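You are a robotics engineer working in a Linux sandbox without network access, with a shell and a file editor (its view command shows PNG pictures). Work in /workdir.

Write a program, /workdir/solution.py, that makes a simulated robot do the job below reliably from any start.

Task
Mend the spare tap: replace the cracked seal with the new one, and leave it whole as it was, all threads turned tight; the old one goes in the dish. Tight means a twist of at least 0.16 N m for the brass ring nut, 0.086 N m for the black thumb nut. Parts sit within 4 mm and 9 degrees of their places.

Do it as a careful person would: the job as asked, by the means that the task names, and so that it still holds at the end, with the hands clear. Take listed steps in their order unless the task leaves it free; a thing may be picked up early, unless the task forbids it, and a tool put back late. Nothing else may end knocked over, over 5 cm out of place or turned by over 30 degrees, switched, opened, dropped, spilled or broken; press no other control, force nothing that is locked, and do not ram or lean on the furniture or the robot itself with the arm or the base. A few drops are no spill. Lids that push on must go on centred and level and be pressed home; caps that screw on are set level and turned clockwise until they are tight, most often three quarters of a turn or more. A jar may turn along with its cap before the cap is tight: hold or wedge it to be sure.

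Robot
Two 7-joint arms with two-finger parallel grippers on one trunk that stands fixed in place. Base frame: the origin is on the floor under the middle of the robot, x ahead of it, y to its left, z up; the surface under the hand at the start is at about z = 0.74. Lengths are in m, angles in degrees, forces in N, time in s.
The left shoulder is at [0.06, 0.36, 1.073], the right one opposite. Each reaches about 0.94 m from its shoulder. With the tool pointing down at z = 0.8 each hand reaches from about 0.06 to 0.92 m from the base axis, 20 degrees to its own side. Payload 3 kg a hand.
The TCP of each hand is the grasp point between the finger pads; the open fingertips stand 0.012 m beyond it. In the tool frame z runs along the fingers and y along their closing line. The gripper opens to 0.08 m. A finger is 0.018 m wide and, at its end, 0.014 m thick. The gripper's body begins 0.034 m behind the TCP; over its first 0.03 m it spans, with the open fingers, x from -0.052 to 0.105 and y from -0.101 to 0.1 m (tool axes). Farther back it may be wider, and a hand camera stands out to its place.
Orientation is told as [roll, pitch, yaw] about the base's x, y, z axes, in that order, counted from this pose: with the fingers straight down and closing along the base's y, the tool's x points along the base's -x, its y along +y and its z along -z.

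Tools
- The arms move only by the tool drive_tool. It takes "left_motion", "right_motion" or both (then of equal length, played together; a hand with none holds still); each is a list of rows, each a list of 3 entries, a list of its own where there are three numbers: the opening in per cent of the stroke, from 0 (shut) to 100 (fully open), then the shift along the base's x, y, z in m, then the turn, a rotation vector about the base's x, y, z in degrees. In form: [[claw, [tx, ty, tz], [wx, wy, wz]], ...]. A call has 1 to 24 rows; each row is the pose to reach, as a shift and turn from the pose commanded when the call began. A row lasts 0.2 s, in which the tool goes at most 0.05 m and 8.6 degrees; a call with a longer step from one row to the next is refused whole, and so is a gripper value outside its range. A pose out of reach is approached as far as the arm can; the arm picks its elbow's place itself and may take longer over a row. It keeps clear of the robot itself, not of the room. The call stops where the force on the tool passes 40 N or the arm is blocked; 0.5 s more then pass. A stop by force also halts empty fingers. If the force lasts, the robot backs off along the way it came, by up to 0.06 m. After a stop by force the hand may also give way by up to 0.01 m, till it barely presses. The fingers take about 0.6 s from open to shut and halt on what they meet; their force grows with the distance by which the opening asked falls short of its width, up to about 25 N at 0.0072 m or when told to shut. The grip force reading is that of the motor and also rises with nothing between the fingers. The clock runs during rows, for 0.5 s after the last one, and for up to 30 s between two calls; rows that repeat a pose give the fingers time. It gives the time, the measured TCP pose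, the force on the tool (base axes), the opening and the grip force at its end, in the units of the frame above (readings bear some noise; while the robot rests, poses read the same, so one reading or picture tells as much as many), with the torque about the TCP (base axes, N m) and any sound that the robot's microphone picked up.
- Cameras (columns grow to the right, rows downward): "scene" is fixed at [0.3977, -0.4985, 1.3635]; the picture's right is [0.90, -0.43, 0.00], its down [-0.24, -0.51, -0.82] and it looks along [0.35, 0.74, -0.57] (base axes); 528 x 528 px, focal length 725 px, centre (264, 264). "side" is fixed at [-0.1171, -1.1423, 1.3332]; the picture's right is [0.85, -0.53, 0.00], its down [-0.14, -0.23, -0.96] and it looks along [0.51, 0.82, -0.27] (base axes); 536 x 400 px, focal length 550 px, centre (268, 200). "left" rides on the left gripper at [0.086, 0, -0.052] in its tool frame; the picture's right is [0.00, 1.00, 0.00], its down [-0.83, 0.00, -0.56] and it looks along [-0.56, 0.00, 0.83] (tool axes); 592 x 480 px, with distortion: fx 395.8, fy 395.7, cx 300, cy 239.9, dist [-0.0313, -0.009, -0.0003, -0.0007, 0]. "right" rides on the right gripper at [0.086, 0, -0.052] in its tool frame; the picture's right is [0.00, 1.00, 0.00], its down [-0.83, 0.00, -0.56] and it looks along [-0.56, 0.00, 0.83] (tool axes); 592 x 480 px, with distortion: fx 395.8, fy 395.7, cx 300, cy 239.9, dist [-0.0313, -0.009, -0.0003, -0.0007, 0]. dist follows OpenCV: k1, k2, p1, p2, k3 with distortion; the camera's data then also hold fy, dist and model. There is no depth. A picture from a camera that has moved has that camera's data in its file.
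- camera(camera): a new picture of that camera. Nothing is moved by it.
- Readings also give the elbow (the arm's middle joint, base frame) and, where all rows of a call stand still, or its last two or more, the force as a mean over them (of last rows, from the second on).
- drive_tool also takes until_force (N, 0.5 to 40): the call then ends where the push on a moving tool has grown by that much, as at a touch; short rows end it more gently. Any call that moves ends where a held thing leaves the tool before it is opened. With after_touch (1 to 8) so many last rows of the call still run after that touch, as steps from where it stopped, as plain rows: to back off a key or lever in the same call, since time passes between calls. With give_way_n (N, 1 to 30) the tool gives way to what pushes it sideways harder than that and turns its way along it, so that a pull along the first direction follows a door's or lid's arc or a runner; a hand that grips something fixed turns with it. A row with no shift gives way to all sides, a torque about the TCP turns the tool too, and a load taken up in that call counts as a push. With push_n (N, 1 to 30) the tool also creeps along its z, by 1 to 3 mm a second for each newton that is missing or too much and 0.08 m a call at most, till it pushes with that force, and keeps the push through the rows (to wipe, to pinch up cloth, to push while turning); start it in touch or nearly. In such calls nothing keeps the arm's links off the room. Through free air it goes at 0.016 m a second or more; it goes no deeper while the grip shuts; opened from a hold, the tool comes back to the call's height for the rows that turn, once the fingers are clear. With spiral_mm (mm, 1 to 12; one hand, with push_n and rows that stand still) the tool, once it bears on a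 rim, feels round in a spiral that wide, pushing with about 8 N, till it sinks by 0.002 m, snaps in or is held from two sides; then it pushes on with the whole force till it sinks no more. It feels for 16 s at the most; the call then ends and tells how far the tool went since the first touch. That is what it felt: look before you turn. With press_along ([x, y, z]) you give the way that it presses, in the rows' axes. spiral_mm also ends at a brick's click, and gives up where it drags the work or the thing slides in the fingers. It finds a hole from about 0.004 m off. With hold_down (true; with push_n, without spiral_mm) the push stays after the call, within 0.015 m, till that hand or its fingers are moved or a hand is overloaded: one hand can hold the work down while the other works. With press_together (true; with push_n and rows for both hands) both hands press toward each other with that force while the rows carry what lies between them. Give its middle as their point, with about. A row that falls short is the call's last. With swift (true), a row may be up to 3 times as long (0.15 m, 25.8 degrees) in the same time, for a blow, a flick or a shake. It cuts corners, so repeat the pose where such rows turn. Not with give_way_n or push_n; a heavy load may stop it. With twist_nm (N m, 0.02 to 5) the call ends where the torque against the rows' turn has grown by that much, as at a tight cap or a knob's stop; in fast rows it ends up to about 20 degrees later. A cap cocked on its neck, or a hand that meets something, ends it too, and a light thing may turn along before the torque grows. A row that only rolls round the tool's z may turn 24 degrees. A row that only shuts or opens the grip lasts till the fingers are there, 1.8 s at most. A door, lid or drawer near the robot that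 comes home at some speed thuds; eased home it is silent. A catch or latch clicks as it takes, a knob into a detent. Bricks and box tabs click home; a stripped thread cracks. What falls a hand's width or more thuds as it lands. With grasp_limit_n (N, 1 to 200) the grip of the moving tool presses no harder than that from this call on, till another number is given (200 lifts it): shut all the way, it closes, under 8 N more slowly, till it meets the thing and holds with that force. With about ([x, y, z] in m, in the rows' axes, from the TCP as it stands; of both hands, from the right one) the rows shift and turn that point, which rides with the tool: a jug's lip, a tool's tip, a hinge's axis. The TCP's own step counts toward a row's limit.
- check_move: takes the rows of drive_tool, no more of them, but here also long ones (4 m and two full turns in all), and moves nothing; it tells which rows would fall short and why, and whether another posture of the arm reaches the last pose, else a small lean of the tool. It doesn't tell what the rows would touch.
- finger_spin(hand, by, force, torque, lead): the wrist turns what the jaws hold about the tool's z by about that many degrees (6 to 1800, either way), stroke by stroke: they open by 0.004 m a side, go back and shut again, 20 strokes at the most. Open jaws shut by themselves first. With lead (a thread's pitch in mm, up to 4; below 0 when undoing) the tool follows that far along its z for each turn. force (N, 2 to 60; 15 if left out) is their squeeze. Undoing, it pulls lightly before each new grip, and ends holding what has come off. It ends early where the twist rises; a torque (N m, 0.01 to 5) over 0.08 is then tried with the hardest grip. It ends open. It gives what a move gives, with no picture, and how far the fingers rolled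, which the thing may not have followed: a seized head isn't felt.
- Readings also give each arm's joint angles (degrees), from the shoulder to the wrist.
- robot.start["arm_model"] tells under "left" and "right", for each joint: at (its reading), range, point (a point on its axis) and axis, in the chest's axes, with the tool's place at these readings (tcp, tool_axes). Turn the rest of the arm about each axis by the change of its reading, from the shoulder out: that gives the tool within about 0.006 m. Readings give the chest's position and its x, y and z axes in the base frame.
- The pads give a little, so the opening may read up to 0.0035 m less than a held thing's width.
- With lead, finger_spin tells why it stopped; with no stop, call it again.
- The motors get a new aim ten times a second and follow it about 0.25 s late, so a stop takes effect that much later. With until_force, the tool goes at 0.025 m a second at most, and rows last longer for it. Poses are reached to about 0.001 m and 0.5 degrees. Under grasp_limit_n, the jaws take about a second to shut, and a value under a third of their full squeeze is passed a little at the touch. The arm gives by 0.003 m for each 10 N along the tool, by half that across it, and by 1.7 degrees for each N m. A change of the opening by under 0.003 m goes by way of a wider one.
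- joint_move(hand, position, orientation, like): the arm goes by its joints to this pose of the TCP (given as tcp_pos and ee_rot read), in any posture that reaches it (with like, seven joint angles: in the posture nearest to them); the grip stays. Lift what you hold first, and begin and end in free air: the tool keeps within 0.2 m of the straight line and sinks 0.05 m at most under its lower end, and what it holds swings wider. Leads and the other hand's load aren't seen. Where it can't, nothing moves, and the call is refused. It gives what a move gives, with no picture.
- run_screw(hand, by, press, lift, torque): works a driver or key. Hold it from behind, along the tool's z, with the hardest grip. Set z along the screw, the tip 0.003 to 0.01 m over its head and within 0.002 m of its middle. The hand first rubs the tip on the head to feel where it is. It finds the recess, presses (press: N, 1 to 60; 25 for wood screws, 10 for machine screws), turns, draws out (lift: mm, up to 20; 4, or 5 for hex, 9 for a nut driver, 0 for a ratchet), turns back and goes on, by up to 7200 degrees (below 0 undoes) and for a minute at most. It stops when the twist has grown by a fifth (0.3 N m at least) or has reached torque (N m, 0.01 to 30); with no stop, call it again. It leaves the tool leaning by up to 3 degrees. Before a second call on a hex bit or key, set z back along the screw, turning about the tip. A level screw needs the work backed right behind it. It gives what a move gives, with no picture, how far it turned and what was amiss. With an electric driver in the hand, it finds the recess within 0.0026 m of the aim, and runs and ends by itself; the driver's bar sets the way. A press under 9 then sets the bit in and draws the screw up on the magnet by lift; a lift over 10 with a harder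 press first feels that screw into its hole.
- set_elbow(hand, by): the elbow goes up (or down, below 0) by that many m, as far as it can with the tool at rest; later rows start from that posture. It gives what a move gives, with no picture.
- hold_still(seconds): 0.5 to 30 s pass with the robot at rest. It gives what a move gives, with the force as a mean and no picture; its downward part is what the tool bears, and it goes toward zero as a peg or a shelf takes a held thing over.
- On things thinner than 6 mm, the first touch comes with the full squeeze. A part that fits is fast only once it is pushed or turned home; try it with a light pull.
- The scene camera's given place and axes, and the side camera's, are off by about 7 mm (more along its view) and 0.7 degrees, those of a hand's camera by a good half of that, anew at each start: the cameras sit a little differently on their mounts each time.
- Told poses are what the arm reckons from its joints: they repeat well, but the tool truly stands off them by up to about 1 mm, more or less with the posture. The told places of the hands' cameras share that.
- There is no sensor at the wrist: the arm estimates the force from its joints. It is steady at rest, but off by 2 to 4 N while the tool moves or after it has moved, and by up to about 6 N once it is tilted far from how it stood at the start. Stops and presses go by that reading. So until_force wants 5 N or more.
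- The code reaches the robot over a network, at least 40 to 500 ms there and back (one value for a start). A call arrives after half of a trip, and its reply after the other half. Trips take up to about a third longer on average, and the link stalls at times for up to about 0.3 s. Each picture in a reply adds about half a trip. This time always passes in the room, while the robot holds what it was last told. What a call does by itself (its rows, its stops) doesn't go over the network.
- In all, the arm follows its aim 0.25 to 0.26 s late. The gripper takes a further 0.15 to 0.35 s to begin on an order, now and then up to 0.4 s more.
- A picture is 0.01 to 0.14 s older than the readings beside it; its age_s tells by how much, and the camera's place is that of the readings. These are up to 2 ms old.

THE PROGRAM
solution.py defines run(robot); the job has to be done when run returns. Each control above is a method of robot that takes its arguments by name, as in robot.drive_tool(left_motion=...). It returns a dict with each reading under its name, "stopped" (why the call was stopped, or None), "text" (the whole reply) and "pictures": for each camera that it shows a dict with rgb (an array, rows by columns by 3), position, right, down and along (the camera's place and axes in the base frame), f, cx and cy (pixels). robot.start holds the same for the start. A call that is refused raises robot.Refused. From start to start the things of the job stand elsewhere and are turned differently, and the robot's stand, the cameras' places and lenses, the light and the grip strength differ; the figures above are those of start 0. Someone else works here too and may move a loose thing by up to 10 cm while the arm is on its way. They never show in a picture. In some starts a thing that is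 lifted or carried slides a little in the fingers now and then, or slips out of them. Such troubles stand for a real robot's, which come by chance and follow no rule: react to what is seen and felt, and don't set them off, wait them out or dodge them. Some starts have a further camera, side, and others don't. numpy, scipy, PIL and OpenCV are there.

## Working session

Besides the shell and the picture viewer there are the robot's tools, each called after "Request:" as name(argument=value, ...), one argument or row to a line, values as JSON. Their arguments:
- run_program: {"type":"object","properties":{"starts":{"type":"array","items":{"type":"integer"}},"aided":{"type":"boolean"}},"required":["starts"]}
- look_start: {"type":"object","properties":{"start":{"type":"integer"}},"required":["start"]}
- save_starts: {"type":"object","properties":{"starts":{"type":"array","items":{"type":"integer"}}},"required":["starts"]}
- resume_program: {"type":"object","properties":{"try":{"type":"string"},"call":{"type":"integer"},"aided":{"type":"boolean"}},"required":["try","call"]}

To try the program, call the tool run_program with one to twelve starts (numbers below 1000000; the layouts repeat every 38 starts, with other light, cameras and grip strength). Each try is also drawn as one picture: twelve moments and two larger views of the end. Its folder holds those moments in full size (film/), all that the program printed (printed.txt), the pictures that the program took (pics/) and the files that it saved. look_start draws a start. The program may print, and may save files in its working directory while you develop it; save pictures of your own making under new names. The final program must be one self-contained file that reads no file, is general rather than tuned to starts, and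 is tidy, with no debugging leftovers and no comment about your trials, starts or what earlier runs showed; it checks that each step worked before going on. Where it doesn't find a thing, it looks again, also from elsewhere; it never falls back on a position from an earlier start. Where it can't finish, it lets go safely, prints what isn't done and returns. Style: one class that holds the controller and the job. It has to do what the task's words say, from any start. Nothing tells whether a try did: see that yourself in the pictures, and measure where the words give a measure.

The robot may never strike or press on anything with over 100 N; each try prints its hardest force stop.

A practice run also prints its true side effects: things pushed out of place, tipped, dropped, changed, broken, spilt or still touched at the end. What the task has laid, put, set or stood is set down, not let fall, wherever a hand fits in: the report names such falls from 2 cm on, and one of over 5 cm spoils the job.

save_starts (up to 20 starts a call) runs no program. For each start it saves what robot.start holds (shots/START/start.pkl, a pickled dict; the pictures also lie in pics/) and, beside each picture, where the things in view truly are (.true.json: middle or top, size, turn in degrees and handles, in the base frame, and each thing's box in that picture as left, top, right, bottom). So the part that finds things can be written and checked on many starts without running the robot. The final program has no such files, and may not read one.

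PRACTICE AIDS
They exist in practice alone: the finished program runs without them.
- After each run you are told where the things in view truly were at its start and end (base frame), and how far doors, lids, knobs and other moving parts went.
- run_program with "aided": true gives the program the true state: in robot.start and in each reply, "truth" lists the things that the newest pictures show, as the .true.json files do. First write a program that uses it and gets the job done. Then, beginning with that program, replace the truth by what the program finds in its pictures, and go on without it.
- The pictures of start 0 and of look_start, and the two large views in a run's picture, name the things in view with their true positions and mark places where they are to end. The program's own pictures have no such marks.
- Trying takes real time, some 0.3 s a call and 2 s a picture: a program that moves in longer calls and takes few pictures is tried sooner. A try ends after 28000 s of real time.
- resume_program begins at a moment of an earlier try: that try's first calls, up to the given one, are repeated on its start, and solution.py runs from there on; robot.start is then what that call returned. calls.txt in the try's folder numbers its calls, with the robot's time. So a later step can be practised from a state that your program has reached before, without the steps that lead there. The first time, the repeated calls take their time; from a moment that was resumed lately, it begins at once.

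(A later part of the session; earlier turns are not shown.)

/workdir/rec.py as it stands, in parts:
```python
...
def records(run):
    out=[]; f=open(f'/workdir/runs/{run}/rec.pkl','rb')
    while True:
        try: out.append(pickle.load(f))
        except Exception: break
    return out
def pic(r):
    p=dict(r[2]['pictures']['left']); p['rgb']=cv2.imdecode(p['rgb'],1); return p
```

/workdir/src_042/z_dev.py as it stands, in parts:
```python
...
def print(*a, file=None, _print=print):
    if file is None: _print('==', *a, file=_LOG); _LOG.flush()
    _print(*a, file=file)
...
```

```bash
cd /workdir && cat src/a_geom.py; cat u9.py u15.py rec.py off.py
```

```text
"""Mends the spare tap: takes it apart, swaps the seal and builds it up again.

The left hand does the work and finds everything with its own camera, by fitting edge models of
the parts to the pictures. A pose is a 4 x 4 matrix in the base frame. Hand poses have z up the
wrist and the camera on the -x side, so that the identity is "fingers straight down".
"""
from itertools import cycle
from types import SimpleNamespace

import cv2
import numpy as np
from scipy.optimize import least_squares
from scipy.spatial import cKDTree
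from scipy.spatial.transform import Rotation

MM = 0.001
UP = np.array([0.0, 0.0, 1.0])


# ---------------------------------------------------------------- poses

def pose(position=(0, 0, 0), yaw=0.0, lean=0.0, roll=0.0):
    matrix = np.eye(4)
    matrix[:3, :3] = Rotation.from_euler("xyz", [roll, lean, yaw], degrees=True).as_matrix()
    matrix[:3, 3] = position
    return matrix


def nudged(matrix, step):
    """The pose shifted by step[:3] (m) and turned about its origin by step[3:] (rad)."""
    result = matrix.copy()
    result[:3, 3] += step[:3]
    result[:3, :3] = cv2.Rodrigues(np.asarray(step[3:], float))[0] @ matrix[:3, :3]
    return result


def raised(matrix, by):
    return nudged(matrix, [0, 0, by, 0, 0, 0])


def placed(matrix, points):
    return np.asarray(points, float) @ matrix[:3, :3].T + matrix[:3, 3]


def yaw_of(matrix):
    """The turn about the vertical, counted within the span that the left wrist can roll through."""
    return wrapped(np.degrees(np.arctan2(-matrix[0, 1], matrix[1, 1])) + 50) - 50


def tilt_of(matrix):
    return np.degrees(np.arccos(np.clip(matrix[2, 2], -1, 1)))


def heading(degrees):
    angle = np.radians(degrees)
    return np.stack([np.cos(angle), np.sin(angle), np.zeros_like(angle)], -1)


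def wrapped(degrees, period=360.0):
    return (degrees + period / 2) % period - period / 2


def unit(vectors):
    return vectors / (np.linalg.norm(vectors, axis=-1, keepdims=True) + 1e-12)


def rotation_between(start, end):
    return Rotation.from_matrix(end[:3, :3] @ start[:3, :3].T).as_rotvec(degrees=True)


def gap(first, second):
    """Distance (mm) and angle (degrees) between two poses."""
    return np.linalg.norm(first[:3, 3] - second[:3, 3]) / MM, np.linalg.norm(rotation_between(first, second))


def course(start, end, stride=0.04, swing=8.0):
    """Poses from start to end, at most stride (m) and swing (degrees) apart."""
    ends = np.array([[*p[:3, 3], yaw_of(p), *rotation_between(pose(), pose(yaw=-yaw_of(p)) @ p)] for p in (start, end)])
    change = ends[1] - ends[0]
    count = int(max(np.linalg.norm(change[:3]) / stride, np.linalg.norm(change[3:]) / swing)) + 1
    return [pose(row[:3], row[3]) @ nudged(pose(), [0, 0, 0, *np.radians(row[4:])])
            for row in np.linspace(*ends, count + 1)[1:]]


# ---------------------------------------------------------------- edge models
# A model has one row per edge point: place, tangent, the normals of the two faces that meet
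# there, and whether the edge is sharp (else it shows only as an outline). Sizes are in mm.

def circle(radius, height, x=0.0, y=0.0, count=48):
    return radius * heading(np.arange(count) * 360.0 / count) + [x, y, height]


def polygon(corners, height, spacing=2.5):
    corners = np.array([(x, y, height) for x, y in corners], float)
    sides = zip(corners, np.roll(corners, -1, 0))
    return np.vstack([np.linspace(a, b, max(1, round(np.linalg.norm(b - a) / spacing)), endpoint=False)
                      for a, b in sides])


def rectangle(length, width, height, x=0.0, corner=0.0, spacing=2.5):
    turns = np.linspace(0, 90, 4) if corner else [0]
    corners = [(x + sx * (length / 2 - corner), sy * (width / 2 - corner)) + corner * heading(start + turn)[:2]
               for start, sx, sy in ((0, 1, 1), (90, -1, 1), (180, -1, -1), (270, 1, -1)) for turn in turns]
    return polygon(corners, height, spacing)


def loft(*loops, rims=True):
    """Edges of the surface through anticlockwise loops, given up the outside and in over the top."""
    loops = np.array(loops) * MM
    along = np.roll(loops, -1, 1) - loops
    middle = loops + along / 2
    faces = unit(np.cross(along[:-1] + along[1:], np.diff(middle, axis=0)))
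    top, sharp = np.tile(UP, (loops.shape[1], 1)), np.ones((loops.shape[1], 1))
    bore = len(faces) and loops[-1, 0, 2] < loops[-2, 0, 2]
    beside = [faces[0] if len(faces) else top, *faces, faces[-1] if bore else top]
    rows = [np.hstack([middle[k], unit(along[k]), beside[k], beside[k + 1], sharp])
            for k in range(len(loops) if rims else 0)]
    for lower, upper, face in zip(loops, loops[1:], faces):
        before = np.roll(face, 1, 0)
        crease = np.sum(face * before, 1, keepdims=True) < 0.75
        count = int(np.linalg.norm(upper[0] - lower[0]) / (2.5 * MM))
        rows += [np.hstack([lower + (upper - lower) * (k + 0.5) / count, unit(upper - lower), face, before, crease])
                 for k in range(count)]
    return np.vstack(rows)


def lathe(*profile):
    return loft(*[circle(radius, height) for radius, height in profile])


def pipe(radius, *course):
    """Outline of a pipe whose middle runs through these (x, z) points."""
    rows = []
    for a, b in zip(course, course[1:]):
        a, b = np.array([a[0], 0.0, a[1]]), np.array([b[0], 0.0, b[1]])
        section = circle(radius, 0, count=32) @ np.array([np.cross([0, 1, 0], unit(b - a)), [0, 1, 0], unit(b - a)])
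        rows.append(loft(a + section, b + section, rims=False))
    return np.vstack(rows)


def tumbled(model, angles, shift):
    """The model turned about x and y, and then shifted."""
    rows = model.copy()
    rows[:, :12] = Rotation.from_euler("xy", angles, degrees=True).apply(model[:, :12].reshape(-1, 3)).reshape(-1, 12)
    rows[:, :3] += np.array(shift) * MM
    return rows


def visible(model, where, eye):
    """Places and tangents of the model's edges that face an eye."""
    sight = (eye - where[:3, 3]) @ where[:3, :3] - model[:, :3]
    first, second = (np.sum(sight * model[:, k:k + 3], 1) > 0 for k in (6, 9))
    shown = model[np.where(model[:, 12] > 0, first | second, first ^ second)]
    return shown[:, :3], shown[:, 3:6]


# ---------------------------------------------------------------- pictures

def make_view(picture):
    """A picture with its camera and the gradients of its brightness and colour."""
    told = np.eye(4)
    told[:3, :3] = Rotation.from_matrix(np.array([picture[k] for k in ("right", "down", "along")]).T).as_matrix()
    told[:3, 3] = picture["position"]
    logs = np.log(cv2.GaussianBlur(picture["rgb"].astype(np.float32), (0, 0), 0.8) + 16)
    colour = logs @ np.float32([[0.33, 0.5, 0.25], [0.34, 0, -0.5], [0.33, -0.5, 0.25]])
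    slopes = np.dstack([cv2.Scharr(colour, -1, 1, 0), cv2.Scharr(colour, -1, 0, 1)]) / 32
    grain = float(np.percentile(np.linalg.norm(slopes, axis=2), 25))
    return SimpleNamespace(told=told, camera=told, colour=colour, slopes=slopes, faint=max(0.008, 2.5 * grain),
                           focal=np.array([picture["f"], picture.get("fy", picture["f"])]),
                           centre=np.array([picture["cx"], picture["cy"]]),
                           lens=picture.get("dist", np.zeros(5)), clear=np.ones(colour.shape[:2], np.float32))


def project(view, points, camera=None):
    camera = view.camera if camera is None else camera
    local = (points - camera[:3, 3]) @ camera[:3, :3]
    x, y = np.moveaxis(np.clip(local[..., :2] / np.maximum(local[..., 2:], 1e-6), -1.2, 1.2), -1, 0)
    k1, k2, p1, p2, k3 = view.lens
    r = x * x + y * y
    gain = 1 + r * (k1 + r * (k2 + r * k3))
    bent = [x * gain + 2 * p1 * x * y + p2 * (r + 2 * x * x), y * gain + p1 * (r + 2 * y * y) + 2 * p2 * x * y]
    return np.stack(bent, -1) * view.focal + view.centre


def sample(image, pixels):
    pixels = np.asarray(pixels, np.float32)
    if image.ndim == 3 and image.shape[2] > 4:
        return np.concatenate([sample(np.ascontiguousarray(half), pixels) for half in np.dsplit(image, 2)], -1)
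    if pixels.ndim == 2:
        return sample(image, pixels[None])[0]
    return cv2.remap(image, pixels[..., 0], pixels[..., 1], cv2.INTER_LINEAR)


def crossings(view, pixels, normals, reach):
    """Strength and offset of the picture's edges that cross each normal within reach pixels."""
    offsets = np.arange(-reach - 1, reach + 2, dtype=float)
    line = pixels[:, None] + offsets[:, None] * normals[:, None]
    slopes = sample(view.slopes, line)
    nx, ny = normals[:, :1, None], normals[:, 1:, None]
    across = np.linalg.norm(slopes[..., :3] * nx + slopes[..., 3:] * ny, axis=2)
    along = np.linalg.norm(slopes[..., 3:] * nx - slopes[..., :3] * ny, axis=2)
    before, here, after = across[:, :-2], across[:, 1:-1], across[:, 2:]
    peak = (here > before) & (here >= after)
    strength = peak * here ** 2 / (here ** 2 + view.faint ** 2 + 9 * along[:, 1:-1] ** 2)
    shift = np.clip(0.5 * (after - before) / np.maximum(2 * here - before - after, 1e-9), -0.5, 0.5)
    return strength * sample(view.clear, line[:, 1:-1]), offsets[1:-1] + shift


def align(views, model, state, spread, search=True):
    """Fit a model to the views' edges; gives the unknowns and the share of edges that are met.

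    state(unknowns) gives the model's pose and each view's camera. The unknowns start at zero and
    are expected within their spread.
    """
    spread, found = np.asarray(spread, float), np.zeros(len(spread))
    random = np.random.default_rng(0)
    for stage, blur in enumerate((2.0, 1.5, 1.0, 0.8)):
        states = [state(found + step) for step in np.vstack([0 * spread, np.diag(spread * 0.01)])]
        lines, in_view = [], 0.0
        for k, view in enumerate(views):
            where, camera = states[0][0], states[0][1][k]
            points, tangents = visible(model, where, camera[:3, 3])
            pixels = project(view, placed(where, points), camera)
            inside = sample(view.clear, pixels) > 0.99
            in_view = max(in_view, inside.mean())
            if inside.sum() >= 8:
                points, tangents, pixels = points[inside], tangents[inside], pixels[inside]
                ahead = project(view, placed(where, points + tangents * 1e-4), camera)
                normals = unit(ahead - pixels) @ [[0, 1], [-1, 0]]
                moves = [np.sum((project(view, placed(w, points), c[k]) - pixels) * normals, 1) for w, c in states[1:]]
                lines.append((view, pixels, normals, np.array(moves).T * 100))
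        if not lines:
            return found, 0.0
        jacobian = np.vstack([line[3] for line in lines])
        wide = search and stage < 2
        scale = (1.0, 0.3)[stage] if wide else 0.0
        reach = int(np.clip(2.2 * scale * np.percentile(np.linalg.norm(jacobian, axis=1), 90), 5, 45))
        strength, offset = (np.vstack(part) for part in zip(*[crossings(*line[:3], reach) for line in lines]))
        prior = found / spread
        guesses = np.zeros((1, len(spread)))
        if wide:
            guesses = best_guesses(strength, jacobian, prior, scale, blur, random)
        step, share, _ = max((settle(strength, offset, jacobian, prior, guess, blur) for guess in guesses),
                             key=lambda result: result[2])
        found = found + step * spread
    return found, share * min(1.0, in_view / 0.7)


def best_guesses(strength, jacobian, prior, scale, blur, random):
    """A few promising steps, from random trials that close in on the best ones."""
    reach = strength.shape[1] // 2
    offsets = np.arange(-reach, reach + 1)
    table = np.max(strength[:, None, :] * np.exp(-0.5 * ((offsets[:, None] - offsets) / blur) ** 2), axis=2)
    rows = np.arange(len(table))
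    whiten = np.linalg.cholesky(np.linalg.inv(jacobian.T @ jacobian / len(table) / (2 * blur) ** 2
                                              + np.eye(len(prior)) / (0.5 * scale) ** 2))

    def worth(steps):
        columns = np.clip(np.rint(steps @ jacobian.T).astype(int) + reach, 0, 2 * reach)
        return table[rows, columns].mean(1) - 0.004 * np.sum((steps + prior) ** 2, 1)

    steps = random.normal(size=(1500, len(prior))) * scale * random.uniform(0.2, 1.0, (1500, 1))
    steps = steps[np.argsort(-worth(steps))[:24]]
    for size in (1.0, 0.7, 0.5):
        trials = steps[:, None] + random.normal(size=(len(steps), 24, len(prior))) @ whiten.T * size
        trials[:, 0] = steps
        steps = trials[np.arange(len(steps)), worth(trials.reshape(-1, len(prior))).reshape(len(steps), -1).argmax(1)]
    return steps[np.argsort(-worth(steps))[:5]]


def settle(strength, offset, jacobian, prior, step, blur):
    """Robust least squares from a step to the nearest edges."""
    for _ in range(8):
        pull = strength * np.exp(-0.5 * ((offset - (jacobian @ step)[:, None]) / blur) ** 2)
        weight = pull.max(1)
        target = np.sum(pull ** 2 * offset, 1) / (np.sum(pull ** 2, 1) + 1e-12)
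        weighted = jacobian.T * weight / (2 * blur) ** 2
        step = np.linalg.solve(weighted @ jacobian + np.eye(len(step)), weighted @ target - prior)
    return step, weight.mean(), weight.mean() - 0.004 * np.sum((step + prior) ** 2)


def fit(views, model, guess, spread, search=True):
    """The model's pose near a guess; spread is in mm and degrees for the six freedoms."""
    spread = np.r_[np.array(spread[:3]) * MM, np.radians(spread[3:])]
    free = np.eye(6)[:, spread > 0]
    cameras = [view.camera for view in views]
    found, share = align(views, model, lambda x: (nudged(guess, free @ x), cameras), spread[spread > 0], search)
    return nudged(guess, free @ found), share


def best(fits):
    return max(fits, key=lambda result: result[1])


def scan(view, model, centre, radius, yaws, count):
    """Likely poses of a model that stands upright within radius of centre, best first."""
    cell = 1.25 * MM
    level = model[(np.abs(model[:, 5]) < 0.1) & (model[:, 12] > 0) & (np.maximum(model[:, 8], model[:, 11]) > 0.9)]
    level = level[level[:, 2] > level[:, 2].max() - 3.5 * MM]
    height = level[:, 2].mean()
    half = int(np.abs(level[:, :2]).max() * 1.42 / cell) + 2
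    steps = np.arange(-half - int(radius / cell), half + int(radius / cell) + 1) * cell
    grid = np.stack([*np.meshgrid(steps, steps, indexing="ij"), np.full((len(steps),) * 2, height)], -1) + centre
    pixels = project(view, grid)
    flat = sample(cv2.GaussianBlur(view.colour, (0, 0), 0.7), pixels)
    gx, gy = cv2.Scharr(flat, -1, 0, 1) / 32, cv2.Scharr(flat, -1, 1, 0) / 32
    gain = cv2.erode(sample(view.clear, pixels), np.ones((5, 5))) / (np.sum(gx * gx + gy * gy, 2) + 4 * view.faint ** 2)
    field = [np.sum(gy * gy - gx * gx, 2) * gain, np.sum(-2 * gx * gy, 2) * gain]
    scores, turns = np.full(gain.shape, -1.0), np.zeros(gain.shape)
    for yaw in yaws:
        cells = tuple(np.rint(placed(pose(yaw=yaw), level[:, :3])[:, :2] / cell).astype(int).T + half)
        doubled = 2 * (np.arctan2(level[:, 4], level[:, 3]) + np.radians(yaw))
        score = 0
        for channel, weights in zip(field, (np.cos(doubled), np.sin(doubled))):
            kernel = np.zeros((2 * half + 1,) * 2, np.float32)
            np.add.at(kernel, cells, weights / len(level))
            score = score + cv2.filter2D(channel, -1, kernel, borderType=cv2.BORDER_CONSTANT)
        turns[score > scores] = yaw
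        scores = np.maximum(scores, score)
    scores[np.linalg.norm(grid[..., :2] - centre[:2], axis=2) > radius] = -1
    peaks = np.argwhere((scores == cv2.dilate(scores, np.ones((7, 7)))) & (scores > 0.15))
    peaks = peaks[np.argsort(-scores[tuple(peaks.T)])[:count]]
    return [pose(grid[i, j] - height * UP, turns[i, j]) for i, j in peaks]


def table_spot(view, height):
    """Where the middle of the picture meets a level surface."""
    eye, along = view.camera[:3, 3], view.camera[:3, 2]
    return eye + along * (height - eye[2]) / along[2]


def table_hue(view):
    """The hue of the upper middle of a picture, where the table lies when the hand is before the tap."""
    return np.median(view.colour[100:240, 150:450, 1:], (0, 1))


def bare_table(view, grey):
    """Mask of the picture's largest smooth patch that has the table's hue."""
    smooth = cv2.GaussianBlur(view.colour, (0, 0), 1.5)
    slope = np.linalg.norm(np.dstack([cv2.Scharr(smooth, -1, 1, 0), cv2.Scharr(smooth, -1, 0, 1)]), axis=2) / 32
    plain = (slope < 0.022) & (np.linalg.norm(smooth[..., 1:] - grey, axis=2) < 0.075) & (view.clear > 0)
    return largest_patch(cv2.morphologyEx(plain.astype(np.uint8), cv2.MORPH_OPEN, np.ones((5, 5)))).astype(np.float32)


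def largest_patch(mask):
    _, labels, sizes, _ = cv2.connectedComponentsWithStats(mask, connectivity=4)
    return mask * (labels == np.argmax(np.r_[0, sizes[1:, cv2.CC_STAT_AREA]]))
from off import *
m=state('042_start322'); m.reserve_places(); m.ever_lost.add('handle'); m.mounted.pop('handle'); m.mounted.pop('thumb nut')
m.lying['thumb nut']=pose((0.745,0.276,0.74))
for n in (76,78,80,83,85,87,101,108):
    v=view(m,n,0.05); f=m.spot_anywhere(v,'handle'); print(n,[(P(w),round(float(s),2)) for w,s in f[:3]], P(m.confirm(v,'handle',pose((0.795,0.212,0.7555),-135))))
m.lying['handle']=pose((0.793,0.2116,0.7555),-132)
def show():
    m.missed=[]
    for _ in range(4):
        c=m.choose_grasp('handle',HANDLE_GRIPS)
        if not c: print('  none'); break
        h=c[0]@c[1].hand; print('  ',HANDLE_GRIPS.index(c[1]) if 0 else [k for k,g in enumerate(HANDLE_GRIPS) if g is c[1]],P(h),room(m.obstacles('handle','plate'),placed(h,hand_points(c[1].open))),P(m.choose_place('handle',c[1].hand,c[1],HANDLE_GRIPS[0]))); m.missed.append(h)
print('all mounted'); show()
m.mounted={'old seal':m.mounted['old seal']}; print('bare'); show()
from core import *
import pickle, time
from off import P
class F: start={'left_tcp_pos':[0,0,0],'left_ee_rot':[0,0,0]}
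def load(run):
    m=TapMender(F); m.__dict__.update(pickle.load(open(f'v/{run}.pkl','rb'))); return m
if __name__=='__main__':
  for s in (27,30,1,5):
    m=load(f'045_start{s}'); m.reserve_places()
    h=THUMB_GRIPS[0]; m.mounted.pop('thumb nut'); m.lying['thumb nut']=m.choose_place('thumb nut',h.hand,h)
    m.reserved['thumb nut']=placed(m.lying['thumb nut']@h.hand,hand_points(h.open)); m.mounted.pop('handle'); h=HANDLE_GRIPS[0]
    print(s,{k:P(v) for k,v in m.lying.items()})
    print('  now',P(m.choose_place('handle',h.hand,h,*SWING)))
    m.lying.pop('new seal'); m.reserved.pop('spout')
    print('  seal gone',P(m.choose_place('handle',h.hand,h,*SWING)))
    m.reserved.pop('round the new seal'); m.reserved.pop('seal')
    print('  released',P(m.choose_place('handle',h.hand,h,*SWING)))
import pickle, cv2, numpy as np
def records(run):
    out=[]; f=open(f'/workdir/runs/{run}/rec.pkl','rb')
    while True:
        try: out.append(pickle.load(f))
        except Exception: break
    return out
def pic(r):
    p=dict(r[2]['pictures']['left']); p['rgb']=cv2.imdecode(p['rgb'],1); return p
"""Offline state from the saved pictures of a final-build run."""
import core, numpy as np, pickle, os
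from core import *
from pv import saved, nums
CAM = np.eye(4); CAM[:3, :3] = np.array([[0, 1, 0], [0.83, 0, 0.56], [0.56, 0, -0.83]]).T
CAM[:3, :3] = Rotation.from_matrix(CAM[:3, :3]).as_matrix(); CAM[:3, 3] = [-0.086, 0, 0.052]
def reply(run, n, width):
    p = saved(run, n); told = make_view(p).told
    H = told @ np.linalg.inv(CAM)
    return {'left_tcp_pos': H[:3, 3], 'left_ee_rot': Rotation.from_matrix(H[:3, :3]).as_euler('xyz', degrees=True), 'left_grip_width': width, 'pictures': {'left': p}}
class Fake:
    def __init__(s, run): s.run = run; s.ns = nums(run)[1:]; s.k = 0; s.width = 0.08; s.start = reply(run, 0, 0.08)
    def camera(s, **kw):
        s.k += 1; return reply(s.run, s.ns[s.k - 1], s.width)
def state(run):
    m = TapMender(Fake(run)); f = f'/workdir/v/{run}.pkl'
    if os.path.exists(f): m.__dict__.update(pickle.load(open(f, 'rb')))
    else:
        m.move = m.travel = m.touch_tap = lambda *a: None
        m.survey(); pickle.dump({k: v for k, v in m.__dict__.items() if k in ('mount', 'grey', 'tap', 'home', 'mounted', 'lying', 'clutter', 'ground', 'bench', 'brink')}, open(f, 'wb'))
    return m
def view(m, n, width=0.02):
    m.robot.k = m.robot.ns.index(n); m.robot.width = width; return m.look()
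def P(W): return 'None' if W is None else f"[{W[0,3]*1e3:.1f} {W[1,3]*1e3:.1f} {W[2,3]*1e3:.1f}] y{yaw_of(W):.0f} t{tilt_of(W):.0f}"
def draw(m, n, v, items):
    im = saved(m.robot.run, n)['rgb'][..., ::-1].copy(); im = cv2.resize(im, None, fx=2, fy=2, interpolation=cv2.INTER_CUBIC)
    for model, W, col in items:
        for x, y in project(v, placed(W, visible(model, W, v.camera[:3, 3])[0])): cv2.circle(im, (int(2 * x + 0.5), int(2 * y + 0.5)), 1, col, -1)
    return im
if __name__ == '__main__':
    import sys
    for r in sys.argv[1:]:
        m = state(r); print(r, P(m.tap), {k: P(v) for k, v in m.lying.items()}, m.reading['left_ee_rot'], flush=True)
```

```bash
cd /workdir && cat src/z_dev.py; ls runs | tail -30; sed -n '/#15[0-9]/,/#17[0-9]/p' runs/046_start322/log.txt | cut -c1-200 | head -120; ls v | head -80
```

```text
import pickle as _pk, sys as _sys, time as _time
_LOG = open('log.txt', 'w')
_VIEWS = [0]
def _l(*a):
    print(*a, file=_LOG); _LOG.flush()
def _f(x, k=1): return '[' + ' '.join(f'{v:.{k}f}' for v in x) + ']'
def _p(W): return _f(W[:3, 3] * 1e3) + f' y{yaw_of(W):.1f} t{tilt_of(W):.1f}'
_KEY = {'new seal': 'new seal', 'old seal': 'cracked seal', 'spout': 'swivel spout', 'ring nut': 'brass ring nut', 'dome': 'chrome dome', 'handle': 'chrome handle', 'thumb nut': 'black thumb nut', 'dish': 'dish'}
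def _who(n=2):
    f = _sys._getframe(n); out = []
    while f and len(out) < 3:
        if f.f_code.co_name not in ('drive', '<listcomp>', 'persist', 'run', 'call', '_fit', '<genexpr>'): out.append(f.f_code.co_name)
        f = f.f_back
    return '<'.join(out)
class _Proxy:
    def __init__(s, r):
        s.r = r; s.start = r.start; s.Refused = r.Refused; s.n = 0; s.seen = {}; s.rec = open('rec.pkl', 'wb'); s.dump('start', {}, r.start)
    def dump(s, name, kw, rep):
        rep = dict(rep); P = {}
        for k, p in (rep.get('pictures') or {}).items():
            if k == 'left' and name == 'camera': P[k] = {**p, 'rgb': cv2.imencode('.png', p['rgb'])[1]}
        rep['pictures'] = P
        _pk.dump((name, kw, rep), s.rec); s.rec.flush()
    def __getattr__(s, name):
        def call(**kw):
            s.n += 1
            try: rep = getattr(s.r, name)(**kw)
            except Exception as e:
                _l(f'#{s.n} {name} REFUSED {e}'); raise
            s.dump(name, kw, rep)
            o = {k: (len(v) if 'motion' in k else v) for k, v in kw.items() if k not in ('hand', 'camera')}
            o = ' '.join(f'{k[:5]}={v}' for k, v in o.items())
            if name == 'camera': _VIEWS[0] = s.n; _l(f"#{s.n} LOOK {_who()}")
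            else:
                ex = [l for l in rep['text'].split('\n') if l.startswith(('heard', 'fingers rolled'))]
                _l(f"#{s.n} {rep['time']:.0f}s {_who()} {o} p{_f(np.array(rep['left_tcp_pos'])*1e3)} r{_f(rep['left_ee_rot'])} F{_f(rep['left_contact_force'],0)} Tz{rep['left_wrist_torque'][2]:.2f} w{rep['left_grip_width']*1e3:.1f} {ex or ''} {('STOP ' + rep['stopped'][:90]) if rep['stopped'] else ''}")
            T = rep.get('truth') or []
            for t in (T['things'] if isinstance(T, dict) else T):
                if 'centre' in t:
                    v = (tuple(t['centre']), t.get('yaw'), t.get('tilt'))
                    if s.seen.get(t['name'], v if t['name'] not in _KEY.values() else None) != v: _l(f"      T {t['name']} {_f(np.array(t['centre'])*1e3,0)} y{t.get('yaw')} t{t.get('tilt')} foot {t.get('foot_top_z', [0])[0]}")
                    s.seen[t['name']] = v
            return rep
        return call
_fit0 = fit
_NAMES = {id(v): k for k, v in globals().items() if isinstance(v, np.ndarray)}
def _fit(views, model, guess, spread, search=True):
    W, q = _fit0(views, model, guess, spread, search)
    w = _who()
    if not w.startswith(('survey', 'find_plate')) and (q > 0.22 or not w.startswith('spot')): _l(f"      fit {w.split('<')[0]} {_NAMES.get(id(model))} {_p(W)} q{q:.2f} d{_f((W - guess)[:3, 3]*1e3)}")
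    return W, q
fit = _fit
def print(*a, file=None, _print=print):
    if file is None: _print('==', *a, file=_LOG); _LOG.flush()
    _print(*a, file=file)
def run(robot):
    m = TapMender(_Proxy(robot)); t = _time.time(); c = _time.process_time()
    try: m.run()
    finally:
        _l('tap', m.tap is not None and _p(m.tap), 'mount', _f(m.mount[:3, 3] * 1e3), {k: _p(v) for k, v in m.home.items() if k in ('handle', 'spout')})
        print(f"real {_time.time()-t:.0f}s cpu {_time.process_time()-c:.0f}s sim {m.reading['time']:.0f}s calls {m.robot.n}")
041_start20
041_start21
041_start23
041_start24
041_start316
041_start319
041_start36
042_start320
042_start321
042_start322
042_start323
042_start324
042_start325
042_start326
042_start327
042_start328
042_start329
042_start330
042_start331
043_start328
044_start328
045_start1
045_start12
045_start18
045_start20
045_start27
045_start30
045_start4
045_start5
046_start322
#150 829s move<travel<knock_flat left_=5 p[695.2 218.7 846.9] r[-0.1 -0.1 -0.2] F[-1 -1 0] Tz-0.02 w0.0  
#151 833s feel<knock_flat<park left_=19 until=7.0 p[695.3 218.4 771.6] r[-0.1 -0.1 -0.2] F[0 -1 0] Tz0.01 w0.0  
#152 836s feel<knock_flat<park left_=10 until=7.0 p[695.5 256.8 771.4] r[-0.1 -0.1 -0.2] F[-0 -2 -1] Tz-0.04 w0.0  
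      T chrome handle [649 261 752] y-159.0 t90 foot 0.734
#153 837s move<knock_flat<park left_=3 p[695.7 256.8 847.4] r[0.1 0.1 -0.2] F[-0 -1 0] Tz-0.14 w43.2  
      T chrome handle [649 262 752] y-165.0 t91 foot 0.734
#154 LOOK look<park<fetch
      fit match HANDLE [693.4 248.0 740.0] y-183.3 t0.0 q0.10 d[-2.0 3.4 -0.0]
      fit match HANDLE_ON_EDGE [693.3 243.2 740.0] y-182.6 t0.0 q0.09 d[-2.1 -1.4 -0.1]
      fit match HANDLE [694.1 247.8 739.1] y-182.0 t0.9 q0.10 d[-1.3 3.3 -0.9]
      fit match HANDLE_ON_EDGE [694.0 243.1 739.5] y-182.5 t0.9 q0.09 d[-1.4 -1.5 -0.5]
      fit match HANDLE [693.5 247.4 739.8] y-183.8 t3.4 q0.10 d[-1.9 2.8 -0.2]
      fit match HANDLE_ON_EDGE [694.4 244.6 739.4] y-185.3 t1.8 q0.08 d[-0.9 0.0 -0.6]
      fit match HANDLE [693.6 248.2 739.7] y-185.5 t4.2 q0.10 d[0.1 0.9 -0.1]
      fit match HANDLE_ON_EDGE [693.5 247.4 739.9] y-184.5 t3.4 q0.06 d[0.1 0.0 0.1]
      fit spot HANDLE [751.9 328.1 740.3] y77.6 t0.0 q0.28 d[2.8 -0.2 0.3]
      fit spot HANDLE_ON_EDGE [749.9 328.2 740.2] y73.9 t0.0 q0.23 d[0.8 -0.1 0.2]
      fit spot HANDLE [745.2 226.1 740.0] y-90.1 t0.0 q0.27 d[1.1 1.5 0.0]
      fit spot HANDLE_ON_EDGE [740.7 224.8 739.8] y-86.5 t0.0 q0.32 d[-3.4 0.2 -0.2]
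      fit spot HANDLE [744.8 217.7 740.1] y-89.9 t0.0 q0.28 d[0.7 -0.7 0.1]
      fit spot HANDLE_ON_EDGE [740.5 216.8 739.9] y-86.3 t0.0 q0.33 d[-3.6 -1.5 -0.2]
      fit spot HANDLE [744.3 247.2 740.4] y-89.6 t0.0 q0.23 d[2.7 1.3 0.4]
      fit spot HANDLE_ON_EDGE [740.6 245.9 740.2] y-86.5 t0.0 q0.33 d[-1.0 0.0 0.2]
      fit spot HANDLE_ON_EDGE [739.4 269.1 740.7] y-85.7 t0.0 q0.27 d[2.8 -1.8 0.6]
      fit spot HANDLE_ON_EDGE [816.2 219.2 754.9] y80.0 t0.0 q0.55 d[-1.7 -0.3 -0.7]
      fit spot HANDLE [845.2 224.2 755.4] y87.4 t0.0 q0.32 d[-0.1 -0.3 -0.1]
      fit resembles LEVER [752.0 328.1 740.3] y77.7 t0.0 q0.42 d[0.1 -0.0 -0.0]
      fit resembles LEVER [741.0 224.8 740.0] y-86.4 t0.0 q0.20 d[0.3 0.0 0.2]
      fit resembles LEVER [740.7 216.8 740.0] y-86.2 t0.0 q0.19 d[0.2 0.0 0.2]
      fit resembles LEVER [740.8 246.0 740.3] y-86.5 t0.0 q0.21 d[0.2 0.2 0.1]
      fit resembles LEVER [739.5 269.1 740.7] y-85.7 t0.0 q0.13 d[0.1 -0.0 0.1]
      fit resembles LEVER [816.3 219.0 755.0] y79.9 t0.0 q0.13 d[0.0 -0.2 0.1]
      fit resembles LEVER [845.3 224.2 755.5] y87.4 t0.0 q0.48 d[0.0 -0.0 0.1]
      fit match HANDLE [845.0 224.0 755.4] y87.1 t0.0 q0.33 d[-0.2 -0.3 -0.1]
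      fit match HANDLE_ON_EDGE [839.7 223.5 754.9] y89.3 t0.0 q0.21 d[-5.6 -0.7 -0.6]
      fit match HANDLE [845.6 224.1 755.1] y86.6 t1.3 q0.34 d[0.3 -0.1 -0.4]
      fit match HANDLE_ON_EDGE [843.7 223.2 752.9] y88.4 t0.9 q0.18 d[-1.5 -1.1 -2.5]
      fit match HANDLE [846.0 224.0 754.9] y85.9 t1.8 q0.34 d[0.7 -0.2 -0.5]
      fit match HANDLE_ON_EDGE [841.1 223.5 747.7] y86.3 t8.3 q0.50 d[-4.2 -0.7 -7.7]
      fit match HANDLE [842.0 223.4 749.1] y87.0 t11.8 q0.20 d[0.9 -0.2 1.4]
      fit match HANDLE_ON_EDGE [841.0 223.5 747.6] y86.3 t8.9 q0.52 d[-0.1 -0.0 -0.1]
      fit resembles LEVER [840.9 223.5 747.4] y86.4 t8.9 q0.20 d[-0.1 0.0 -0.1]
      fit match HANDLE [750.8 328.1 744.3] y77.9 t0.0 q0.30 d[-1.1 -0.0 0.3]
      fit match HANDLE_ON_EDGE [747.3 329.5 743.8] y74.2 t0.0 q0.24 d[-4.6 1.4 -0.2]
      fit match HANDLE [753.0 328.1 739.2] y76.7 t5.6 q0.38 d[1.1 -0.0 -1.2]
      fit match HANDLE_ON_EDGE [751.1 329.4 740.1] y75.4 t2.4 q0.24 d[-0.8 1.3 -0.3]
      fit match HANDLE [753.4 326.9 738.6] y73.4 t6.6 q0.40 d[1.5 -1.2 -1.7]
      fit match HANDLE_ON_EDGE [751.3 330.2 741.3] y75.6 t4.6 q0.25 d[-0.6 2.1 1.0]
      fit match HANDLE [753.5 326.9 738.5] y73.3 t6.6 q0.40 d[0.1 0.0 -0.1]
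      fit match HANDLE_ON_EDGE [753.3 327.0 738.6] y73.1 t6.4 q0.14 d[-0.1 0.1 -0.1]
      fit resembles LEVER [750.8 328.1 744.2] y77.8 t0.0 q0.42 d[0.0 0.0 0.2]
#155 846s move<travel<pick left_=13 p[751.0 327.9 833.2] r[0.0 0.1 -72.2] F[-0 -1 0] Tz-0.11 w50.3  
#156 LOOK look<pick<take
      fit match HANDLE [745.6 329.1 739.8] y77.8 t0.0 q0.21 d[-5.1 1.1 -0.2]
      fit match HANDLE_ON_EDGE [744.8 325.7 740.0] y76.2 t0.0 q0.37 d[-5.9 -2.3 -0.0]
      fit match HANDLE [746.9 328.3 743.4] y79.1 t0.4 q0.17 d[-3.9 0.2 -0.6]
      fit match HANDLE_ON_EDGE [746.1 328.1 742.5] y76.6 t3.3 q0.35 d[-4.7 0.0 -1.5]
      fit match HANDLE [753.4 328.6 742.5] y74.7 t8.8 q0.19 d[2.6 0.5 -1.5]
      fit match HANDLE_ON_EDGE [745.7 325.5 742.9] y76.6 t4.2 q0.35 d[-5.1 -2.5 -1.2]
      fit match HANDLE [745.8 325.2 743.4] y77.8 t5.9 q0.20 d[0.1 -0.4 0.6]
      fit match HANDLE_ON_EDGE [745.6 325.4 742.7] y76.5 t4.0 q0.36 d[-0.1 -0.2 -0.1]
      fit resembles LEVER [745.0 325.7 740.1] y76.4 t0.0 q0.23 d[0.2 -0.1 0.1]
#157 848s move<descend<pick left_=2 p[744.9 325.9 828.7] r[0.1 0.1 -74.0] F[-0 -0 -0] Tz0.02 w39.4  
#158 853s feel<descend<pick left_=19 until=7.0 p[745.7 325.6 756.6] r[0.1 0.1 -74.0] F[-1 0 0] Tz0.01 w39.4  STOP stopped in row 19 (left hand): the force on the tool changed by as much as was asked; 
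#159 854s move<descend<pick left_=3 p[745.1 325.7 831.7] r[0.1 0.0 -73.9] F[-1 -2 -0] Tz-0.06 w39.4  
#160 858s move<travel<inspect left_=14 p[648.6 462.6 909.6] r[0.0 0.0 10.1] F[-1 -2 -2] Tz0.01 w39.4  
#161 LOOK look<inspect<locate
      fit match SPOUT [716.7 484.7 738.4] y-159.3 t0.0 q0.53 d[0.9 0.6 -1.6]
      fit match SPOUT [718.0 485.1 737.1] y-159.4 t0.4 q0.56 d[2.1 1.1 -2.9]
      fit match SPOUT [718.4 485.2 736.7] y-159.4 t0.4 q0.56 d[2.5 1.2 -3.3]
      fit match SPOUT [718.5 485.2 736.6] y-159.4 t0.4 q0.56 d[0.1 0.0 -0.1]
      fit resembles TUBE [717.2 484.8 740.2] y-159.4 t0.0 q0.57 d[0.5 0.2 0.2]
#162 862s move<travel<pick left_=13 p[753.4 359.6 829.0] r[0.1 0.1 76.1] F[-2 -1 -1] Tz0.00 w50.3  
#163 LOOK look<pick<take
      fit match HANDLE [744.6 323.4 740.0] y76.0 t0.0 q0.15 d[-0.2 -2.4 -0.1]
      fit match HANDLE_ON_EDGE [747.4 325.0 740.1] y77.3 t0.0 q0.31 d[2.5 -0.8 0.1]
      fit match HANDLE [744.4 324.5 739.2] y75.7 t0.5 q0.15 d[-0.4 -1.3 -0.8]
      fit match HANDLE_ON_EDGE [746.3 326.2 740.1] y77.9 t1.0 q0.32 d[1.5 0.5 0.1]
      fit match HANDLE [743.1 323.9 738.6] y77.7 t3.1 q0.20 d[-1.7 -1.8 -1.4]
      fit match HANDLE_ON_EDGE [745.8 328.2 739.3] y77.5 t4.5 q0.32 d[0.9 2.5 -0.7]
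      fit match HANDLE [745.0 327.9 739.2] y75.6 t3.5 q0.15 d[-0.8 -0.4 -0.1]
      fit match HANDLE_ON_EDGE [746.2 328.3 739.5] y76.3 t4.6 q0.32 d[0.5 0.1 0.2]
      fit resembles LEVER [746.7 325.1 739.9] y77.5 t0.0 q0.22 d[-0.7 0.1 -0.1]
      fit spot HANDLE_ON_EDGE [778.2 417.7 740.1] y-112.4 t0.0 q0.23 d[-0.4 0.7 0.1]
      fit spot HANDLE [756.9 334.4 740.0] y78.0 t0.0 q0.25 d[0.8 -0.1 -0.1]
      fit spot HANDLE_ON_EDGE [754.0 335.1 740.1] y78.6 t0.0 q0.32 d[-2.0 0.6 0.1]
      fit resembles LEVER [778.0 417.8 740.1] y-112.6 t0.0 q0.19 d[-0.2 0.1 -0.0]
      fit resembles LEVER [754.6 335.0 740.1] y77.9 t0.0 q0.31 d[0.6 -0.1 -0.0]
      fit match HANDLE [756.5 332.9 743.7] y77.9 t0.0 q0.24 d[2.4 -2.1 -0.3]
      fit match HANDLE_ON_EDGE [754.0 334.8 743.9] y77.1 t0.0 q0.36 d[-0.0 -0.3 -0.1]
      fit match HANDLE [757.1 334.7 739.2] y78.2 t2.7 q0.20 d[3.0 -0.4 -0.9]
      fit match HANDLE_ON_EDGE [755.1 333.7 739.4] y77.4 t2.5 q0.42 d[1.0 -1.4 -0.7]
      fit match HANDLE [757.9 335.1 738.8] y78.4 t7.4 q0.23 d[3.9 0.1 -1.3]
      fit match HANDLE_ON_EDGE [749.7 334.8 737.7] y75.6 t2.2 q0.32 d[-4.3 -0.3 -2.4]
      fit match HANDLE [748.9 335.4 737.9] y76.9 t2.6 q0.14 d[-0.7 0.6 0.2]
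      fit match HANDLE_ON_EDGE [750.3 334.6 737.9] y77.4 t2.1 q0.40 d[0.6 -0.2 0.2]
      fit resembles LEVER [754.3 334.8 744.0] y77.4 t0.0 q0.28 d[0.3 -0.1 0.0]
#164 872s move<travel<pick left_=24 p[754.3 335.2 832.9] r[0.1 -0.1 -72.7] F[-0 -0 -0] Tz-0.09 w50.3  
#165 LOOK look<pick<take
      fit match HANDLE [755.4 336.3 743.9] y77.9 t0.0 q0.18 d[1.4 1.4 -0.1]
      fit match HANDLE_ON_EDGE [746.9 337.2 743.7] y76.9 t0.0 q0.27 d[-7.1 2.4 -0.4]
      fit match HANDLE [755.1 336.2 743.8] y77.6 t1.8 q0.19 d[1.1 1.4 -0.2]
      fit match HANDLE_ON_EDGE [750.5 336.0 743.0] y78.3 t4.2 q0.23 d[-3.5 1.2 -1.0]
      fit match HANDLE [754.8 335.1 743.7] y75.7 t7.0 q0.20 d[0.8 0.3 -0.3]
      fit match HANDLE_ON_EDGE [752.4 336.4 744.0] y78.7 t8.6 q0.25 d[-1.6 1.5 -0.0]
      fit match HANDLE [754.7 335.4 744.7] y77.3 t9.5 q0.18 d[2.3 -0.9 0.7]
      fit match HANDLE_ON_EDGE [752.5 336.4 744.1] y78.7 t8.8 q0.24 d[0.0 0.0 0.0]
      fit spot HANDLE [754.7 229.4 740.9] y-0.9 t0.0 q0.27 d[1.9 -2.9 0.8]
      fit spot HANDLE_ON_EDGE [754.9 232.4 740.0] y-1.3 t0.0 q0.23 d[2.1 0.1 -0.0]
      fit spot HANDLE_ON_EDGE [830.5 308.7 740.5] y-188.7 t0.0 q0.23 d[1.5 -2.4 0.5]
      fit spot HANDLE [771.4 229.4 740.9] y-0.9 t0.0 q0.25 d[-0.2 -3.0 0.9]
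      fit resembles LEVER [754.7 229.3 741.0] y-0.7 t0.0 q0.37 d[-0.0 -0.1 0.1]
      fit resembles LEVER [830.5 308.2 740.9] y-188.7 t0.0 q0.27 d[0.1 -0.5 0.4]
      fit resembles LEVER [771.4 229.3 740.9] y-0.7 t0.0 q0.39 d[-0.0 -0.1 0.1]
      fit match HANDLE [757.2 234.2 754.9] y-1.5 t0.0 q0.23 d[2.4 4.8 -0.6]
      fit match HANDLE_ON_EDGE [757.7 226.2 755.9] y-0.3 t0.0 q0.17 d[3.0 -3.2 0.3]
      fit match HANDLE [754.9 229.9 741.6] y1.3 t7.5 q0.36 d[0.2 0.5 0.8]
      fit match HANDLE_ON_EDGE [756.1 232.2 736.3] y-3.5 t1.7 q0.37 d[1.4 2.8 -4.6]
      fit match HANDLE [755.1 229.3 741.3] y1.9 t8.3 q0.37 d[0.3 -0.1 0.4]
      fit match HANDLE_ON_EDGE [756.5 233.4 735.0] y-3.8 t6.9 q0.47 d[1.8 4.0 -5.9]
042_start320.pkl
042_start322.pkl
042_start325.pkl
042_start328.pkl
045_start1.pkl
045_start12.pkl
045_start18.pkl
045_start20.pkl
045_start27.pkl
045_start30.pkl
045_start4.pkl
045_start5.pkl
a.png
b.png
band.pkl
band_raw.pkl
c.png
held.pkl
```

```bash
cd /workdir && sed -n '/^#165/,/^#185/p' runs/046_start322/log.txt | grep -v "fit " | cut -c1-220; cat > u20.py <<'E'
from rec import *
R=records('046_start322')
ims=[pic(R[n])['rgb'][...,::-1] for n in (154,156,163,165)]
cv2.imwrite('v/a.png',np.vstack([np.hstack(ims[:2]),np.hstack(ims[2:])]))
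print([ (k,r[0]) for k,r in enumerate(R) if r[0]=='camera'])
E
python3 u20.py
```

```text
#165 LOOK look<pick<take
#166 879s move<travel<inspect left_=14 p[738.1 354.5 910.3] r[-0.2 -0.2 -0.7] F[-1 -1 -1] Tz-0.11 w50.3  
#167 LOOK look<inspect<locate
==   there is no room to take hold of the handle
#168 883s set_opening<back_off<_resumed left_=1 p[738.1 354.5 910.2] r[-0.2 -0.2 -0.3] F[-1 -1 -1] Tz-0.10 w62.2  
#169 885s back_off<_resumed<<module> left_=3 until=20 p[738.3 354.3 939.1] r[-0.2 -0.2 -0.3] F[0 -1 0] Tz0.04 w62.2  
#170 887s move<travel<search left_=7 p[745.5 424.1 989.4] r[0.0 0.3 0.1] F[-1 -2 -0] Tz-0.05 w62.2  
#171 LOOK look<search<fetch
#172 895s move<travel<inspect left_=13 p[827.7 204.6 909.6] r[0.3 0.3 -11.3] F[0 0 -1] Tz-0.14 w62.2  
#173 LOOK look<inspect<search
#174 903s move<travel<search left_=13 p[705.4 384.3 989.4] r[0.2 -0.3 -89.8] F[-1 -1 1] Tz0.00 w62.2  
#175 LOOK look<search<fetch
#176 912s move<travel<inspect left_=14 p[642.8 269.0 909.8] r[0.1 0.1 -9.0] F[0 -2 -1] Tz0.06 w62.2  
#177 LOOK look<inspect<search
#178 915s move<travel<pick left_=7 p[680.8 274.4 828.9] r[-0.1 0.3 22.8] F[0 -1 -0] Tz0.08 w50.3  
#179 LOOK look<pick<fetch
#180 917s move<descend<pick left_=2 p[680.8 274.3 829.1] r[-0.2 0.3 22.8] F[0 -1 -0] Tz0.06 w43.2  
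#181 921s feel<descend<pick left_=19 until=7.0 p[681.1 273.3 754.2] r[0.2 -0.1 22.7] F[-0 -1 0] Tz-0.05 w43.2  
#182 923s shut<close_on<pick left_=1 grasp=200 p[681.1 273.3 754.3] r[0.2 -0.1 22.7] F[-1 -1 -0] Tz-0.01 w11.9  
      T chrome handle [650 260 752] y-155.0 t90 foot 0.734
#183 924s move<pick<fetch left_=3 p[680.9 273.3 829.2] r[0.2 -0.1 22.8] F[-1 -1 -1] Tz-0.07 w0.0  
      T chrome handle [663 286 745] y138.0 t177 foot 0.737
==   the handle slipped out of the fingers
#184 926s set_opening<back_off<_resumed left_=1 p[680.9 273.3 829.2] r[0.2 -0.1 22.8] F[-1 -1 -1] Tz-0.07 w11.9  
#185 930s back_off<_resumed<<module> left_=12 until=20 p[680.7 273.3 939.6] r[0.2 -0.1 22.8] F[-2 -2 -2] Tz-0.03 w11.9  
[(2, 'camera'), (4, 'camera'), (6, 'camera'), (8, 'camera'), (14, 'camera'), (19, 'camera'), (21, 'camera'), (33, 'camera'), (38, 'camera'), (40, 'camera'), (46, 'camera'), (51, 'camera'), (53, 'camera'), (59, 'camera'), (64, 'camera'), (66, 'camera'), (72, 'camera'), (82, 'camera'), (84, 'camera'), (90, 'camera'), (99, 'camera'), (101, 'camera'), (107, 'camera'), (116, 'camera'), (118, 'camera'), (124, 'camera'), (133, 'camera'), (135, 'camera'), (137, 'camera'), (139, 'camera'), (145, 'camera'), (154, 'camera'), (156, 'camera'), (161, 'camera'), (163, 'camera'), (165, 'camera'), (167, 'camera'), (171, 'camera'), (173, 'camera'), (175, 'camera'), (177, 'camera'), (179, 'camera'), (187, 'camera'), (189, 'camera'), (191, 'camera'), (197, 'camera'), (199, 'camera'), (204, 'camera'), (207, 'camera'), (219, 'camera'), (221, 'camera'), (227, 'camera'), (229, 'camera'), (234, 'camera')]
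```

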